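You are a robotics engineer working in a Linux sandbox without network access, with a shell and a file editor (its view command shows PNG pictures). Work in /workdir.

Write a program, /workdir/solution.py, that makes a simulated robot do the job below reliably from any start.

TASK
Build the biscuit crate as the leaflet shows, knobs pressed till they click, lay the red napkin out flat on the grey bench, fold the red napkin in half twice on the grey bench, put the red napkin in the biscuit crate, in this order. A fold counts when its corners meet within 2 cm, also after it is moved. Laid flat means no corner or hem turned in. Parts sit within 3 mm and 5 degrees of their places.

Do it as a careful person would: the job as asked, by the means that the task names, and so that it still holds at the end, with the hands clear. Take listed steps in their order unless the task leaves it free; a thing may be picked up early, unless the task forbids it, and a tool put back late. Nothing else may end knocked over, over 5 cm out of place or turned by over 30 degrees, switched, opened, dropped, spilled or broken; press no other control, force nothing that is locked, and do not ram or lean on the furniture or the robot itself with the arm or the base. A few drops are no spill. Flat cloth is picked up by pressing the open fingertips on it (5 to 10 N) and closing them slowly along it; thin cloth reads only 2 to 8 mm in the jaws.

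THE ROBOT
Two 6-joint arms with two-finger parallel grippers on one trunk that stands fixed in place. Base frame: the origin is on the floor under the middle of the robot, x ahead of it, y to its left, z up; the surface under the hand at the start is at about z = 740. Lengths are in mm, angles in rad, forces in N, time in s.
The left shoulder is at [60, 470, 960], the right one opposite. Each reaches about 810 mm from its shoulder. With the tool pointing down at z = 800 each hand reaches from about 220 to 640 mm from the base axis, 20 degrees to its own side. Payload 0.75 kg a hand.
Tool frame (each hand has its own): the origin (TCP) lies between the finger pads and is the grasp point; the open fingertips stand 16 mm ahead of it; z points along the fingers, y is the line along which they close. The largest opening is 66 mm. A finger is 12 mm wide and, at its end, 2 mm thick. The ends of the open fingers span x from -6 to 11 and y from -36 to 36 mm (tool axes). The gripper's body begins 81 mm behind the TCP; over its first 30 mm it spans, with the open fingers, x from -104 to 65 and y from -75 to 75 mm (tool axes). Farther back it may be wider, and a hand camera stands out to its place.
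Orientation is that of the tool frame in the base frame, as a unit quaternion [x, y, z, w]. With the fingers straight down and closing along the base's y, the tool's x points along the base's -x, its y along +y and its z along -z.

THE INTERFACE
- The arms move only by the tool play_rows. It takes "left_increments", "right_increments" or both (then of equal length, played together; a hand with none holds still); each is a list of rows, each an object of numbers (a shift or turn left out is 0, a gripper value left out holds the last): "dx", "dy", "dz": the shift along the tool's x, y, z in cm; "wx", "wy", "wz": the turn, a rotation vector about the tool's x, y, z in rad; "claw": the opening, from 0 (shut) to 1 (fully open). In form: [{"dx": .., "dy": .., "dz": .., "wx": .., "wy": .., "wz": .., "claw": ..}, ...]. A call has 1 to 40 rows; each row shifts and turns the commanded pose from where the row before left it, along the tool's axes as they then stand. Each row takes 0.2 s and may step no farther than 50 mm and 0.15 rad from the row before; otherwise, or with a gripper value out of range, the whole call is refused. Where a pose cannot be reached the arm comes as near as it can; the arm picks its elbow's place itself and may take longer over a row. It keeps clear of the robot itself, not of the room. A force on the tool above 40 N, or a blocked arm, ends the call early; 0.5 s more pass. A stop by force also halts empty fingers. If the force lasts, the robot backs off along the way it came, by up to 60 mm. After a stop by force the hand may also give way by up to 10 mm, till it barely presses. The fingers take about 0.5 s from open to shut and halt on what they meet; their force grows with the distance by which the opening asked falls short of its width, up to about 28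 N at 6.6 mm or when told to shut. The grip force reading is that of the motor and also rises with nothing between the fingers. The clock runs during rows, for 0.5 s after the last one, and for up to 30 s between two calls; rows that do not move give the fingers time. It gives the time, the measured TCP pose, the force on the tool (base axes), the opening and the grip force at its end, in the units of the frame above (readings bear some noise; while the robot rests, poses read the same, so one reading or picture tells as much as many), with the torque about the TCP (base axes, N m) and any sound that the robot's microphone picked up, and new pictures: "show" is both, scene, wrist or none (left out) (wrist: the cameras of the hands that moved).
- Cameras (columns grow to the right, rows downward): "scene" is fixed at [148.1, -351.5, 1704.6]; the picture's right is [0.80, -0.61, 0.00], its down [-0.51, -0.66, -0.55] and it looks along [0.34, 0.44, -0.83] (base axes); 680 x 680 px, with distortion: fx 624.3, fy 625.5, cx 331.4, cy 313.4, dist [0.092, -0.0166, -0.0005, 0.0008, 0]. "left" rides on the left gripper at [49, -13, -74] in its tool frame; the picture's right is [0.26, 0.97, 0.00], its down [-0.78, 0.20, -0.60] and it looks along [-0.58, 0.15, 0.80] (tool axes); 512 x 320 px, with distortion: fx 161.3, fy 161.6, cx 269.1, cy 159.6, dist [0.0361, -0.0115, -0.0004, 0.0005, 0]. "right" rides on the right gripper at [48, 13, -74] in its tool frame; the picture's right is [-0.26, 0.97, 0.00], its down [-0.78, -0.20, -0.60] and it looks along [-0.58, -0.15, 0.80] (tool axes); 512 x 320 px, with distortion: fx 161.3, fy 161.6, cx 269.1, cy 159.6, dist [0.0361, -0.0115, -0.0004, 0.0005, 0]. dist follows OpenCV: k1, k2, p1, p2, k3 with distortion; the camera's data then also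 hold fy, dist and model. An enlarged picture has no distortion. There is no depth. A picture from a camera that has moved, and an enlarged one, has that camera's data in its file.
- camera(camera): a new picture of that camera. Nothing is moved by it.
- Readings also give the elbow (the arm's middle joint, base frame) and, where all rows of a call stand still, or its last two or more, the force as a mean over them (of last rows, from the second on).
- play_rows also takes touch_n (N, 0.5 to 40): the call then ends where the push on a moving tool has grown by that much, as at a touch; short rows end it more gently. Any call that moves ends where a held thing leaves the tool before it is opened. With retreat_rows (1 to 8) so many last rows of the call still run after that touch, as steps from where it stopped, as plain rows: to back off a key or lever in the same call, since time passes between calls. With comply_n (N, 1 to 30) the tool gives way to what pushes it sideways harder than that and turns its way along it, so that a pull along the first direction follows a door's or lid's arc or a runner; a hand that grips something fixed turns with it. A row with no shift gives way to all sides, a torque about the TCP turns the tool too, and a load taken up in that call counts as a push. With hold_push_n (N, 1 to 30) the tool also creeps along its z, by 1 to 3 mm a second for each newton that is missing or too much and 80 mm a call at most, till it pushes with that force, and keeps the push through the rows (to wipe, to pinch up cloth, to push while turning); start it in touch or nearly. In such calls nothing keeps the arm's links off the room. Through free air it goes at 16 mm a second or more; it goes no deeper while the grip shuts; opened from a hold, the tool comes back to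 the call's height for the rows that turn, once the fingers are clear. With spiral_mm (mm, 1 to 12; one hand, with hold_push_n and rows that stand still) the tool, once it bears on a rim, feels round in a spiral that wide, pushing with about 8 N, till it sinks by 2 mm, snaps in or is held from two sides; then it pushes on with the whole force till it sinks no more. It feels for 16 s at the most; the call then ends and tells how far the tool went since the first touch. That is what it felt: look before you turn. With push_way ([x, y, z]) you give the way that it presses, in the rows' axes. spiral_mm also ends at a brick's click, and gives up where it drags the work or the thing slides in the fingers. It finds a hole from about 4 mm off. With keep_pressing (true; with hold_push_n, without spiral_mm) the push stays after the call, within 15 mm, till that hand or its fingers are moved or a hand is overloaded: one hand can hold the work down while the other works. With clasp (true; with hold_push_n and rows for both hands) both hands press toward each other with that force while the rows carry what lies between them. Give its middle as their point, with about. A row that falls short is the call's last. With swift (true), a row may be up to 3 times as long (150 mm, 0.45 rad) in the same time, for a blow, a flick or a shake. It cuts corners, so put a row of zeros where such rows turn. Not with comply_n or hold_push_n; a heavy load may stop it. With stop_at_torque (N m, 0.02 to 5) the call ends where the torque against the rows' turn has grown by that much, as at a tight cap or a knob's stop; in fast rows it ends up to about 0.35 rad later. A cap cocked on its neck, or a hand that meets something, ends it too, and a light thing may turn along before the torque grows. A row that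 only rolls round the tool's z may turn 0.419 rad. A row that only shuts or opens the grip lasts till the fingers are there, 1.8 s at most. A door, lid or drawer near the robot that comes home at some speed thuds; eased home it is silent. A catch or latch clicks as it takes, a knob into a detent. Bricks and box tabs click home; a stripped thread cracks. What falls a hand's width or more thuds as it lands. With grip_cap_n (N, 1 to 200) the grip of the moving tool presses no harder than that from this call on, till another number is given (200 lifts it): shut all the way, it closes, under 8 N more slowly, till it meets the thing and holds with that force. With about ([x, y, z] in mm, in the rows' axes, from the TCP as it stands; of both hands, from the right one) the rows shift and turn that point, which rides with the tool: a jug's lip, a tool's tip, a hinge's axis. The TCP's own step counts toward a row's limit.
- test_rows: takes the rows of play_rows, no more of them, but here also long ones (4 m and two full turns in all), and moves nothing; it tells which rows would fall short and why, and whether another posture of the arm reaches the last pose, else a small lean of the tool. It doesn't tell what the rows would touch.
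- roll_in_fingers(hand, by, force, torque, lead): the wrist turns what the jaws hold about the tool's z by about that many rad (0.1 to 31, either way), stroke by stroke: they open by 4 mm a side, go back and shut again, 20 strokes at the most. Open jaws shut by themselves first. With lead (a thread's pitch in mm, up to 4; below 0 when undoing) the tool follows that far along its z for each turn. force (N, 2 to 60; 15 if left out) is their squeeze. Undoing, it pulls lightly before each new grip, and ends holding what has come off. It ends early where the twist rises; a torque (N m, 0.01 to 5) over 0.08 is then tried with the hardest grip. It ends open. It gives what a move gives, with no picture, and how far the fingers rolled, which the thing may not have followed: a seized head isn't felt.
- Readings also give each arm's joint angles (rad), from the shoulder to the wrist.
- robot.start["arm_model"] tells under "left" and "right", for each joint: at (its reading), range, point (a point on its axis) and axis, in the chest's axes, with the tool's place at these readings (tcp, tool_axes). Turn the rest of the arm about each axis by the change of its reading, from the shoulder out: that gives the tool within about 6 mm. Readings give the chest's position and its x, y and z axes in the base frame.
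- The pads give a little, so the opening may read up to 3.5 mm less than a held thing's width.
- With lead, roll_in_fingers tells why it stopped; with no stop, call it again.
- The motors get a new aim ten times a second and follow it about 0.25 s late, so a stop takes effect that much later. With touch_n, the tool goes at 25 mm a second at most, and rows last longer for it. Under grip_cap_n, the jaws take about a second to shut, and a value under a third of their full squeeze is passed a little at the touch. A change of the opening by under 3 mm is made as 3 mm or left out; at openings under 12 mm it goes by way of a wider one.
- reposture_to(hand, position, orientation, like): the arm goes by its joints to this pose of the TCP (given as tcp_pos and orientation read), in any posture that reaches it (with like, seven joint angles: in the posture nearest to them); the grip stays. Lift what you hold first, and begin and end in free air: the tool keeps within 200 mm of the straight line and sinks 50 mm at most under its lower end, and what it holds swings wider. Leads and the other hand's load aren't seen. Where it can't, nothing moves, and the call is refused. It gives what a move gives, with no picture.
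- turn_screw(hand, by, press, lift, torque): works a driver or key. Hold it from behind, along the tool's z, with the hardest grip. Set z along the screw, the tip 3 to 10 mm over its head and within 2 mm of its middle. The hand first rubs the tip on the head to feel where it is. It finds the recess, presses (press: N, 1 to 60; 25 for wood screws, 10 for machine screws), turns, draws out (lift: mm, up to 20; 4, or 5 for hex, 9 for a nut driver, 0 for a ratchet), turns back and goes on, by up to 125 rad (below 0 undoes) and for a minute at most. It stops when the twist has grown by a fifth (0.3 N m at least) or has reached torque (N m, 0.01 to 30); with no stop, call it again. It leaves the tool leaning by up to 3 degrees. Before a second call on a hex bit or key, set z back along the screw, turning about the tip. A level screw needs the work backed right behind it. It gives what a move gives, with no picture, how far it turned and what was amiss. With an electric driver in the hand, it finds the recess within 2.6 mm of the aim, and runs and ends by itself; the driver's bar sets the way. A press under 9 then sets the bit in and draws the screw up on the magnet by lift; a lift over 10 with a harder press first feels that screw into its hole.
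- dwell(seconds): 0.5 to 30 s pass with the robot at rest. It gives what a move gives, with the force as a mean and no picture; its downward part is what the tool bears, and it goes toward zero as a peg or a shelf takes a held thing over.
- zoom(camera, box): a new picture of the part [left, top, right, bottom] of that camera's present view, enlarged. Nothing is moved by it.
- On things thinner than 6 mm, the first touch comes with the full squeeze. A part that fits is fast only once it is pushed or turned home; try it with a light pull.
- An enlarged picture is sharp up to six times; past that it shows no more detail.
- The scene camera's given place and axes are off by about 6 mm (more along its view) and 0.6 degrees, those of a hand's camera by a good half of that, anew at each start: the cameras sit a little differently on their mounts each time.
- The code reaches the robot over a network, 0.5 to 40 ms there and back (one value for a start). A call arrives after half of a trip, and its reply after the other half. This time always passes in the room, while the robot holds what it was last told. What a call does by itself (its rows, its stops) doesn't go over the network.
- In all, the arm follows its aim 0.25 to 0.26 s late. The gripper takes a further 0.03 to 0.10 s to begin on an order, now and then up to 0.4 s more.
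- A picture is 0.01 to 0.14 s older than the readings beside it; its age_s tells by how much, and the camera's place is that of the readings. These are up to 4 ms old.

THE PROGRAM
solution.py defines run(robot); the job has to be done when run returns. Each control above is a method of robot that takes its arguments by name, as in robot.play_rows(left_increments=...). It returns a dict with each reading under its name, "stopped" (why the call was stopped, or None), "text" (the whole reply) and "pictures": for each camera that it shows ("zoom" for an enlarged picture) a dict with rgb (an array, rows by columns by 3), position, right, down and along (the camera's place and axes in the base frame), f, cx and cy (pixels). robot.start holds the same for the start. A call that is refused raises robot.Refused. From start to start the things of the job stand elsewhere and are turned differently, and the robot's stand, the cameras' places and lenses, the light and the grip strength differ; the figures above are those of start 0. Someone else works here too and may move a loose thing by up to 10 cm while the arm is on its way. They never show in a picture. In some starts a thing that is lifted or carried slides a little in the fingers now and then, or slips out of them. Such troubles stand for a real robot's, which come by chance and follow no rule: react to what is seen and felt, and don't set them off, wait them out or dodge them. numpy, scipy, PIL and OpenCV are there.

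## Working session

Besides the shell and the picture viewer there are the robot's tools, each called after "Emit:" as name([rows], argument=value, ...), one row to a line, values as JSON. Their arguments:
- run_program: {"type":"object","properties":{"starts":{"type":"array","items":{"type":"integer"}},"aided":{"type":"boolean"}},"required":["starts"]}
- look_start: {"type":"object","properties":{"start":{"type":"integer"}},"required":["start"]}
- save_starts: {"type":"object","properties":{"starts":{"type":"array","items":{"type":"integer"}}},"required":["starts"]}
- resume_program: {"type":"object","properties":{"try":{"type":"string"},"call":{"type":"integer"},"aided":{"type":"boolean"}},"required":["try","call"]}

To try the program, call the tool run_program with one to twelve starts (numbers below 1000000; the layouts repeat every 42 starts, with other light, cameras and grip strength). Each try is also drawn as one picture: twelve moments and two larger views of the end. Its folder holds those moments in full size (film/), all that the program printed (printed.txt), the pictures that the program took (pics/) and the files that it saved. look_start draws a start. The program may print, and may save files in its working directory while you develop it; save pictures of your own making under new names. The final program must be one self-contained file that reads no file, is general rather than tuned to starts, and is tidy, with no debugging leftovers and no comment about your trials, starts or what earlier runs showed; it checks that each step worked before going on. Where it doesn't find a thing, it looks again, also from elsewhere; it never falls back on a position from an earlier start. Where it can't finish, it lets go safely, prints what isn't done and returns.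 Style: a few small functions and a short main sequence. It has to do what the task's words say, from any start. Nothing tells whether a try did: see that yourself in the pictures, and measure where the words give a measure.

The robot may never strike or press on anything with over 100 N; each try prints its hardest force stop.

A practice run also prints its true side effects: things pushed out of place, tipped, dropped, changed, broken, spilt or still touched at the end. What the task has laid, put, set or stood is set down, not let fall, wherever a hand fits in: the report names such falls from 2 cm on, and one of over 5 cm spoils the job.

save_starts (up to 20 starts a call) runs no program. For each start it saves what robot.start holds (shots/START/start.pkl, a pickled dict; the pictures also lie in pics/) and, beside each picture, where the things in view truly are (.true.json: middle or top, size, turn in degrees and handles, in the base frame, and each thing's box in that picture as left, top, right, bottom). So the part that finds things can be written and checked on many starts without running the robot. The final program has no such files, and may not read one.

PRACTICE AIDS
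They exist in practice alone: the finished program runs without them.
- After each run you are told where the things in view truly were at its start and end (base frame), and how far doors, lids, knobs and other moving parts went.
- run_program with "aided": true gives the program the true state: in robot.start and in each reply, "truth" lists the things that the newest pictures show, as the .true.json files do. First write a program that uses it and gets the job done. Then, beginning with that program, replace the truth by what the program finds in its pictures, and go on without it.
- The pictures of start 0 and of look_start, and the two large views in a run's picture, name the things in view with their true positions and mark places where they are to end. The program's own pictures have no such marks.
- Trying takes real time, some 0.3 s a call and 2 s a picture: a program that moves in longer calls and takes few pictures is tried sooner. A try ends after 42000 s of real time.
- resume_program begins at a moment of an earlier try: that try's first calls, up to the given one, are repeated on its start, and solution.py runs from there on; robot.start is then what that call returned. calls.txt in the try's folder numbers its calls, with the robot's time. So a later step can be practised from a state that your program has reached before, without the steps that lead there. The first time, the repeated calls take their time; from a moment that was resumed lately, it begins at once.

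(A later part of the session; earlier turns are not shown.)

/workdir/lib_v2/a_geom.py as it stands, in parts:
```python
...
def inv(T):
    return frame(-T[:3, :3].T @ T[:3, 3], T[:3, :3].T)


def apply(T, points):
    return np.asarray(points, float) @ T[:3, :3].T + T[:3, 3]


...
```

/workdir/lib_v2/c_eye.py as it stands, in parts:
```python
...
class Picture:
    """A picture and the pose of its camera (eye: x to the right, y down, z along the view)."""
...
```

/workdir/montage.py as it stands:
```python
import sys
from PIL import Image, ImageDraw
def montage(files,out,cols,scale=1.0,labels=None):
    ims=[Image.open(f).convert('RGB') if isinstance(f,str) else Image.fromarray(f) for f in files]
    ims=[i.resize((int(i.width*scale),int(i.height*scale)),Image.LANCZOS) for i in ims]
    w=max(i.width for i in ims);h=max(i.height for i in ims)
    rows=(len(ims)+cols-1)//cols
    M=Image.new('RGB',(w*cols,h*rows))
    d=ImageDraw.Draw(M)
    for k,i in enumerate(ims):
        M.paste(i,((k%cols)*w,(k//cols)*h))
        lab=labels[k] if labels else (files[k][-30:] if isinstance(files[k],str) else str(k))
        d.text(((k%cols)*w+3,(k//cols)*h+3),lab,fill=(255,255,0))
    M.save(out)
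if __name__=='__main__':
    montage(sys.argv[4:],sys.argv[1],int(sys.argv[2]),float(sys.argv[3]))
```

View /workdir/runs/009_start3/film.png

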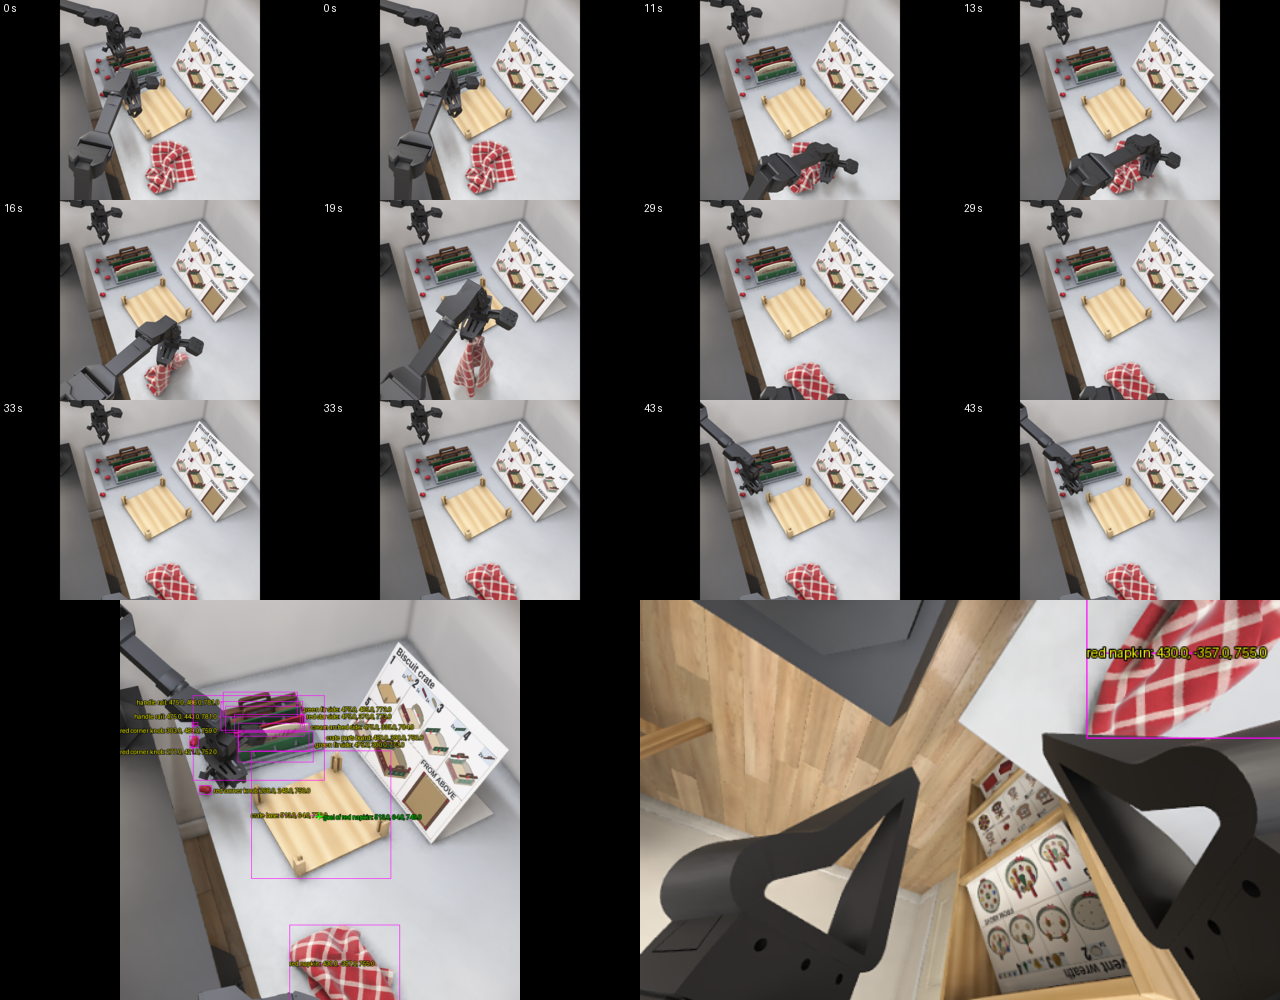

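```bash
cd /workdir && cat runs/009_start3/log.txt | cut -c1-220; cut -c1-250 runs/008_start8/printed.txt | head -40; python3 montage.py tmp/m.jpg 3 0.9 runs/009_start3/pics/*right.png runs/008_start8/pics/00[457]_right.png; ls runs/009_start3/pics/
```

```text
   0 [ 0.   0.2  0.8 -0.  -0.   0. ] [ 0.4 -2.6  0.9 -0.1 -1.3 -1.5]
   0 [-0.   0.5  0.8  0.  -0.  -0. ] [ 0.4 -1.4 -0.3  0.7 -1.8  1.4]
   1    nap [[388.0, -284.0, 741.0], [329.0, -239.0, 754.0], [415.0, -145.0, 741.0], [532.0, -329.0, 741.0]] 0.35 805.0
   7 touch r p [ 499.3 -301.5  758.4] err [-0.   1.1  0.4] [ 0.1 -0.   0. ] F [4. 2. 2.] w 49.6 stopped in row 6 (right hand): the force on the tool changed 
  16 pinch r p [ 503.2 -300.4  758.6] err [0. 0. 0.] [0. 0. 0.] F [-2.8 -1.   9.9] w 7.6  
  19 lift r p [ 491.7 -305.5  825.6] err [ -7.6  -2.9 -24.4] [-1.   2.8 -0.1] F [-1.8 -0.5 -5.2] w 1.6  
  19    nap [[388.0, -284.0, 741.0], [329.0, -238.0, 753.0], [435.0, -115.0, 741.0], [508.0, -339.0, 813.0]] 0.32 822.0
  25  r p [ 402.8 -299.9  986.1] err [  2.8   0.1 -13.9] [-0.9  1.6 -0.1] F [ 9.   3.1 -1. ] w 1.6  
  25    nap [[387.0, -289.0, 741.0], [326.0, -239.0, 756.0], [515.0, -221.0, 741.0], [401.0, -335.0, 976.0]] 0.21 985.0
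  30  r p [ 361.4 -299.7 1174.6] err [ 1.4  0.3 -5.4] [-0.3  0.7 -0.1] F [-7.8 -4.7 -9.4] w 1.6  
  31    nap [[351.0, -311.0, 882.0], [328.0, -228.0, 746.0], [335.0, -342.0, 878.0], [354.0, -332.0, 1164.0]] 0.15 1173.0
  36  r p [ 359.6 -151.1 1094.4] err [-0.4 -1.1 -5.6] [-0.9  0.8 -0.1] F [ -8.  -10.1  -6.6] w 1.6  
  37    nap [[358.0, -145.0, 803.0], [332.0, -193.0, 741.0], [349.0, -176.0, 795.0], [351.0, -181.0, 1083.0]] 0.14 1092.0
  48  r p [ 473.3 -528.1  787.3] err [-6.7  1.9 -2.7] [ 0.2  1.2 -0.1] F [-8.3  2.3  2.4] w 1.6  
  48    nap [[401.0, -287.0, 741.0], [378.0, -253.0, 741.0], [507.0, -370.0, 741.0], [471.0, -560.0, 771.0]] 0.35 797.0
  56    nap [[402.0, -293.0, 741.0], [380.0, -257.0, 741.0], [508.0, -374.0, 741.0], [505.0, -555.0, 741.0]] 0.36 793.0
  58  l p [308.9 143.6 785.1] err [-3.7  0.4 -4.9] [ 0.4  1.  -0.1] F [ 1.1 -1.7  4.3] w 0.0  
  59 push l p [326.6 150.8 781.4] err [-5.5  3.4 -8.6] [ 0.7  1.2 -0.1] F [-6.8  6.   2.5] w 0.0  
  59 push l p [332.5 152.1 781.7] err [-9.4  2.6 -8.3] [ 0.8  1.2 -0.2] F [-10.5   8.1   4.9] w 0.0  
  60 push l p [340.7 151.2 782.4] err [-11.   -0.3  -7.6] [ 0.5  1.4 -0.4] F [-12.4   6.3   5.7] w 0.0  
  61 push l p [350.6 152.3 782.5] err [-10.9  -1.3  -7.5] [ 0.4  1.4 -0.4] F [-9.8  4.1  4.5] w 0.0  
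  62 push l p [359.9 153.7 782.1] err [-11.4  -2.   -7.9] [ 0.4  1.4 -0.4] F [-11.7   5.2   5. ] w 0.0  
  63 [{'name': 'crate base', 'centre': [513.0, 64.0, 779.0], 'size': [252.0, 252.0, 78.0], 'yaw': -82.0, 'tilt': 0, 'foot_top_z': [740.0, 818.0]}]
start 8206.512935638428
   real 0 [[368.0, -260.0, 741.0], [331.0, -180.0, 741.0], [420.0, -91.0, 741.0], [509.0, -326.0, 741.0]] 0.34 799.0
[ 489.3 -306.1] -45.29382193465071
 t 1.5 left p [ 345.2  397.6 1044.5] err [ 5.2 -2.4 -5.5] rerr [-0.3  0.3 -0.1] F [8.2, -2.7, 0.9] None w 66.0 0.1
 t 3.7 right p [ 490.6 -302.5  858.2] err [1.3 3.6 8.2] rerr [ 0.7 -0.4  0.5] F [3.5, 1.2, 4.3] None w 29.9 0.1
   real 3 [[368.0, -260.0, 741.0], [331.0, -180.0, 741.0], [420.0, -91.0, 741.0], [509.0, -326.0, 741.0]] 0.34 799.0
 t 5.6 right p [ 491.8 -303.   782.8] err [2.5 3.1 7.8] rerr [ 0.8 -0.5  0.1] F [3.8, 1.6, 4.0] None w 29.9 0.1
 t 7.5 right p [ 491.2 -302.9  757.3] err [ 1.9  3.2 17.3] rerr [ 0.9 -0.5  0. ] F [0.4, -0.4, 1.5] stopped in row 7 (right hand): the force on the tool changed by as much as was asked; the commanded pose now lies on the row's line, as far along as t
 t 10.7 right p [ 495.1 -301.6  757. ] err [ 5.8  4.5 17. ] rerr [ 1.2 -1.4  0. ] F [-5.7, -1.8, 11.3] None w 0.0 25.9
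 t 12.2 right p [ 485.  -305.2  831.9] err [ -4.3   0.9 -18.1] rerr [0.3 1.4 0.3] F [-3.0, -0.5, -5.4] None w 0.0 25.3
   real 17 [[368.0, -260.0, 741.0], [331.0, -180.0, 741.0], [419.0, -90.0, 741.0], [510.0, -334.0, 741.0]] 0.36 790.0
sync t 13.0 right p [ 481.8 -309.1  837.4] err [ -7.5  -3.  -22.6] rerr [-0.8  2.5  0.2] F [-1.4, -2.1, -5.6] None w 0.0 25.5
 t 15.1 right p [ 449.5 -253.1  975.6] err [ -0.5  -1.1 -24.4] rerr [-1.3  2.5  0.2] F [-1.1, -0.9, -6.8] None w 0.0 25.8
   real 20 [[368.0, -260.0, 741.0], [331.0, -180.0, 741.0], [419.0, -90.0, 741.0], [510.0, -334.0, 741.0]] 0.36 790.0
 t 17.8 right p [ 401.4 -251.7 1191.8] err [ 1.4  0.3 -8.2] rerr [-0.2  0.3 -0.1] F [-14.8, -9.6, -15.0] None w 0.0 25.6
   real 22 [[368.0, -260.0, 741.0], [331.0, -180.0, 741.0], [419.0, -90.0, 741.0], [510.0, -334.0, 741.0]] 0.36 790.0
 t 18.6 right p [ 401.6 -251.6 1192.3] err [   1.6 -151.6   -7.7] rerr [-0.1  0.3 -0.1] F [-13.2, -9.0, -16.1] None w 0.0 25.8
   real 23 [[368.0, -260.0, 741.0], [331.0, -180.0, 741.0], [419.0, -90.0, 741.0], [510.0, -334.0, 741.0]] 0.36 790.0
 t 19.9 right p [ 404.4 -296.  1136.2] err [   4.4 -146.   -13.8] rerr [-0.8  1.7 -0.2] F [12.3, 7.7, 8.9] None w 0.0 26.2
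   real 24 [[368.0, -260.0, 741.0], [331.0, -180.0, 741.0], [419.0, -90.0, 741.0], [510.0, -334.0, 741.0]] 0.36 790.0
 t 26.1 right p [ 477.3 -696.4  782.7] err [  -2.7 -146.4   -7.3] rerr [0.7 1.  0.1] F [-10.5, 6.4, 3.3] None w 0.0 25.8
   real 28 [[368.0, -260.0, 741.0], [331.0, -180.0, 741.0], [419.0, -90.0, 741.0], [510.0, -334.0, 741.0]] 0.36 790.0
 t 27.4 right p [ 478.4 -698.   762.2] err [  -1.6 -148.    -7.8] rerr [0.7 0.7 0.3] F [-6.6, 4.7, 3.2] None w 66.0 0.1
 t 29.7 right p [ 254.4 -652.3  992.6] err [   4.4 -152.3   -7.4] rerr [0.8 0.4 0.2] F [7.3, -5.0, 1.7] None w 66.0 0.0
   real 31 [[368.0, -260.0, 741.0], [331.0, -180.0, 741.0], [419.0, -90.0, 741.0], [510.0, -334.0, 741.0]] 0.36 790.0
 t 32.0 left p [297.7  77.7 896.3] err [ 4.7  0.7 -3.7] rerr [0.1 0.3 0. ] F [-5.1, 8.6, -0.1] None w 0.0 24.9
 t 33.1 left p [297.   76.1 779.1] err [ 4.  -0.9 -0.9] rerr [-0.3  0.   0. ] F [1.0, -2.6, 3.5] None w 0.0 24.4
 t 34.7 left p [295.7  78.4 760.2] err [ 2.7  1.4 25.2] rerr [0.5 0.3 0.1] F [1.6, -0.9, -2.6] stopped in row 5 (left hand): the force on the tool changed by as much as was asked; the commanded pose now lies on the row's line, as far along as the too
 t 35.4 left p [293.7  81.9 760.6] err [ 0.7  4.9 -5.6] rerr [1.4 1.  0.1] F [0.3, -1.1, -4.6] None w 0.0 24.5
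 t 38.1 left p [350.6  77.1 774. ] err [2.6 0.1 7.8] rerr [0.  0.3 0. ] F [-8.1, 9.8, 2.2] None w 0.0 24.6
 t 39.2 left p [330.3  81.3 853.2] err [  2.3   4.3 -13. ] rerr [1.8 1.5 0.1] F [0.9, 0.3, -5.2] None w 0.0 24.3
end 8245.114263296127
000_left.json
000_left.png
000_right.json
000_right.png
000_scene.json
000_scene.png
001_scene.json
001_scene.png
007_right.json
007_right.png
008_right.json
008_right.png
010_right.json
010_right.png
011_scene.json
011_scene.png
014_scene.json
014_scene.png
016_scene.json
016_scene.png
018_scene.json
018_scene.png
021_scene.json
021_scene.png
024_right.json
024_right.png
025_scene.json
025_scene.png
026_scene.json
026_scene.png
036_scene.json
036_scene.png
```

View /workdir/tmp/m.jpg

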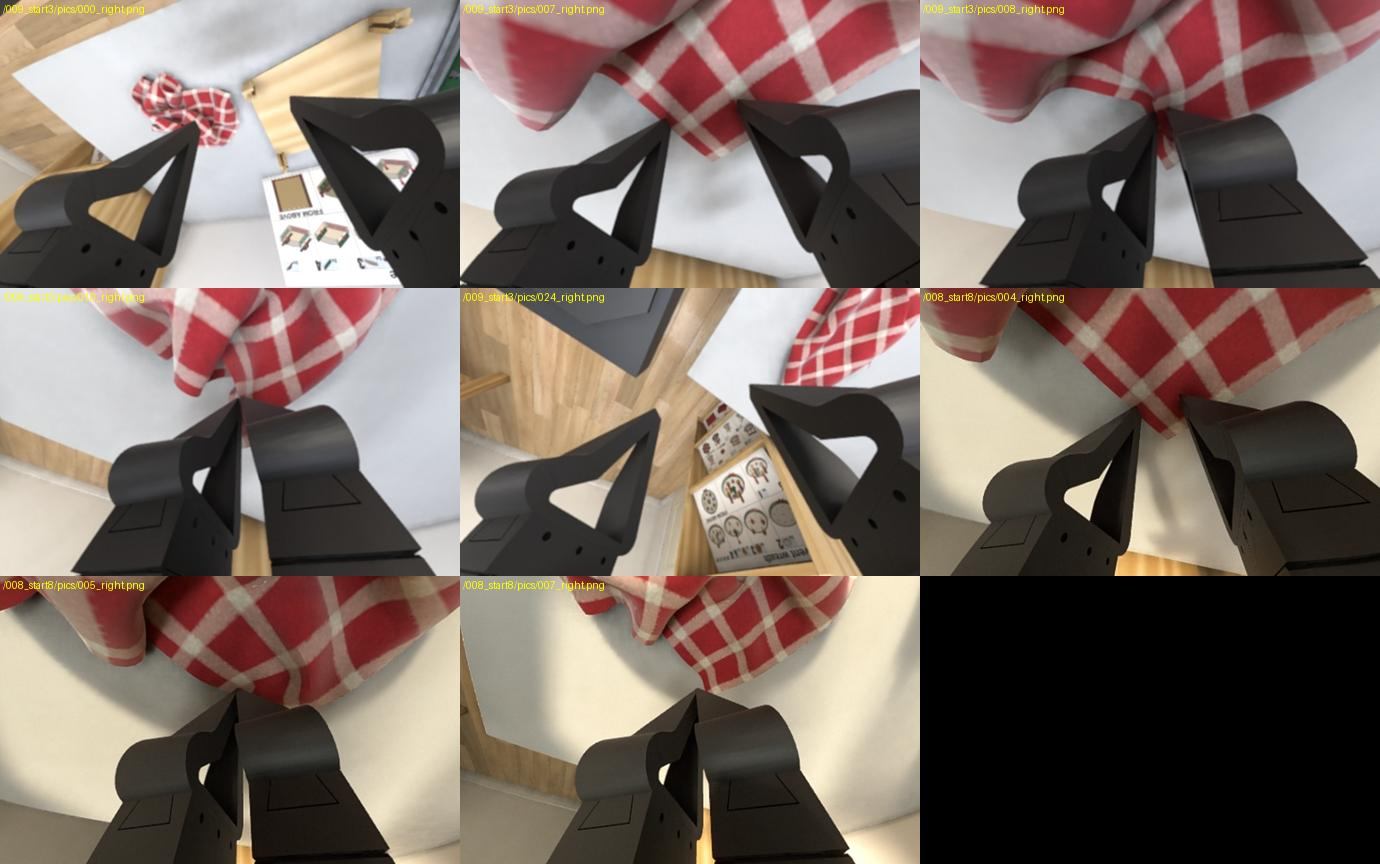

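```bash
cd /workdir && cat > t16.py <<'EOF'
from load import *
rows=[]
for s in range(42):
    T=json.load(open(glob.glob(f'shots/{s}/pics/*scene*.true.json')[0]))
    g=lambda n:[t for t in T if t['name']==n]
    st=pickle.load(open(f'shots/{s}/start.pkl','rb'))
    b=g('crate parts board'); l=g('biscuit crate leaflet'); be=g('grey bench')
    rows.append([*(b[0]['centre'][:2] if b else [np.nan]*2), b[0]['yaw'] if b else np.nan, *(l[0]['centre'][:2] if l else [np.nan]*2), *st['pictures']['scene']['position'], *st['chest position']])
    if s==0: print(b,l,be)
rows=np.array(rows); print(np.nanmin(rows,0),np.nanmax(rows,0),sep='\n'); print(rows[:,5:8].round().tolist())
ims=[]
for s in (3,27,14,26,38,17):
    st=pickle.load(open(f'shots/{s}/start.pkl','rb')); d=st['pictures']['scene']; p=Picture(d)
    xs=np.arange(280,620,0.8); ys=np.arange(-20,-420,-0.8)
    P=np.stack(np.broadcast_arrays(xs[::-1,None],ys[None,:],741.),-1)
    loc=apply(inv(p.eye),P); fl=loc[...,:2]/loc[...,2:]; r2=(fl**2).sum(-1,keepdims=True)
    px=p.centre+p.f*fl*(1+d['dist'][0]*r2+d['dist'][1]*r2**2)-0.5
    ims.append(cv2.remap(p.rgb,px.astype(np.float32),None,cv2.INTER_CUBIC))
montage(ims,'tmp/m.jpg',3,1)
EOF
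python3 t16.py
```

```text
Traceback (most recent call last):
  File "/workdir/t16.py", line 7, in <module>
    b=g('crate parts board'); l=g('biscuit crate leaflet'); be=g('grey bench')
  File "/workdir/t16.py", line 5, in <lambda>
    g=lambda n:[t for t in T if t['name']==n]
                                ~^^^^^^^^
TypeError: string indices must be integers, not 'str'
```

View /workdir/tmp/m.jpg

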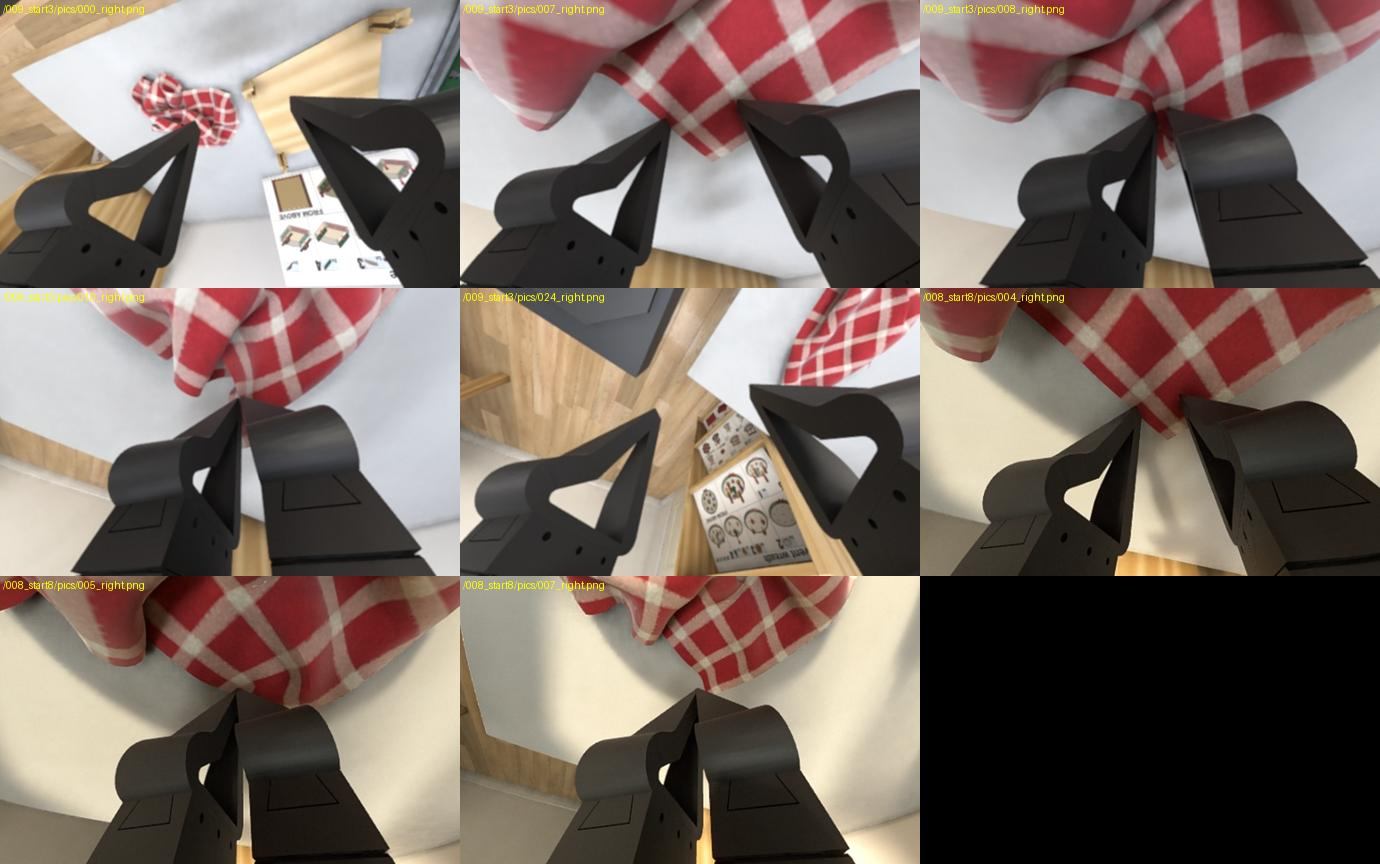

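```bash
cd /workdir && sed -i "s/    g=lambda n:/    T=T if isinstance(T,list) else T.get('things',T)\n    g=lambda n:/" t16.py && python3 t16.py
```

```text
[{'name': 'crate parts board', 'centre': [459.0, 422.0, 750.0], 'size': [225.0, 320.0, 20.0], 'yaw': -88.0, 'tilt': 0, 'foot_top_z': [740.0, 760.0], 'box': [116, 185, 316, 332]}] [] [{'name': 'grey bench', 'top': [645.0, 30.0, 740.0], 'size': [1204.0, 780.0], 'yaw': 90.0}]
[  442.    379.    -95.    765.    154.   -543.8 -1053.4  1508.1    -0.2    -0.3   959.8]
[ 474.   471.   -84.   765.   154.   348.4  317.4 2260.5    0.2    0.2  960.2]
[[148.0, -352.0, 1705.0], [-355.0, -788.0, 2136.0], [-48.0, -841.0, 2260.0], [212.0, -702.0, 1920.0], [245.0, -996.0, 1602.0], [-121.0, -1051.0, 2033.0], [132.0, -642.0, 1950.0], [57.0, -628.0, 1922.0], [-9.0, -625.0, 1920.0], [84.0, -597.0, 1965.0], [-119.0, -860.0, 2205.0], [-359.0, -780.0, 2081.0], [-50.0, -502.0, 1974.0], [89.0, -660.0, 1923.0], [193.0, -507.0, 1622.0], [-312.0, -657.0, 1654.0], [-238.0, -623.0, 1759.0], [-24.0, -485.0, 1980.0], [-544.0, -791.0, 1958.0], [-212.0, -765.0, 1620.0], [-207.0, -628.0, 1778.0], [190.0, -372.0, 1718.0], [-1.0, -965.0, 2170.0], [122.0, -355.0, 1708.0], [-477.0, -997.0, 1844.0], [208.0, -399.0, 1708.0], [44.0, -628.0, 1916.0], [282.0, 317.0, 1860.0], [-283.0, -964.0, 2050.0], [61.0, -595.0, 1941.0], [-237.0, -484.0, 1847.0], [261.0, -411.0, 1721.0], [-62.0, -556.0, 1887.0], [139.0, -682.0, 1915.0], [348.0, -635.0, 1508.0], [99.0, -657.0, 1919.0], [-366.0, -1053.0, 1864.0], [-520.0, -1006.0, 1760.0], [-39.0, -746.0, 1759.0], [-51.0, -553.0, 1939.0], [-257.0, -601.0, 1756.0], [206.0, -399.0, 1664.0]]
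```

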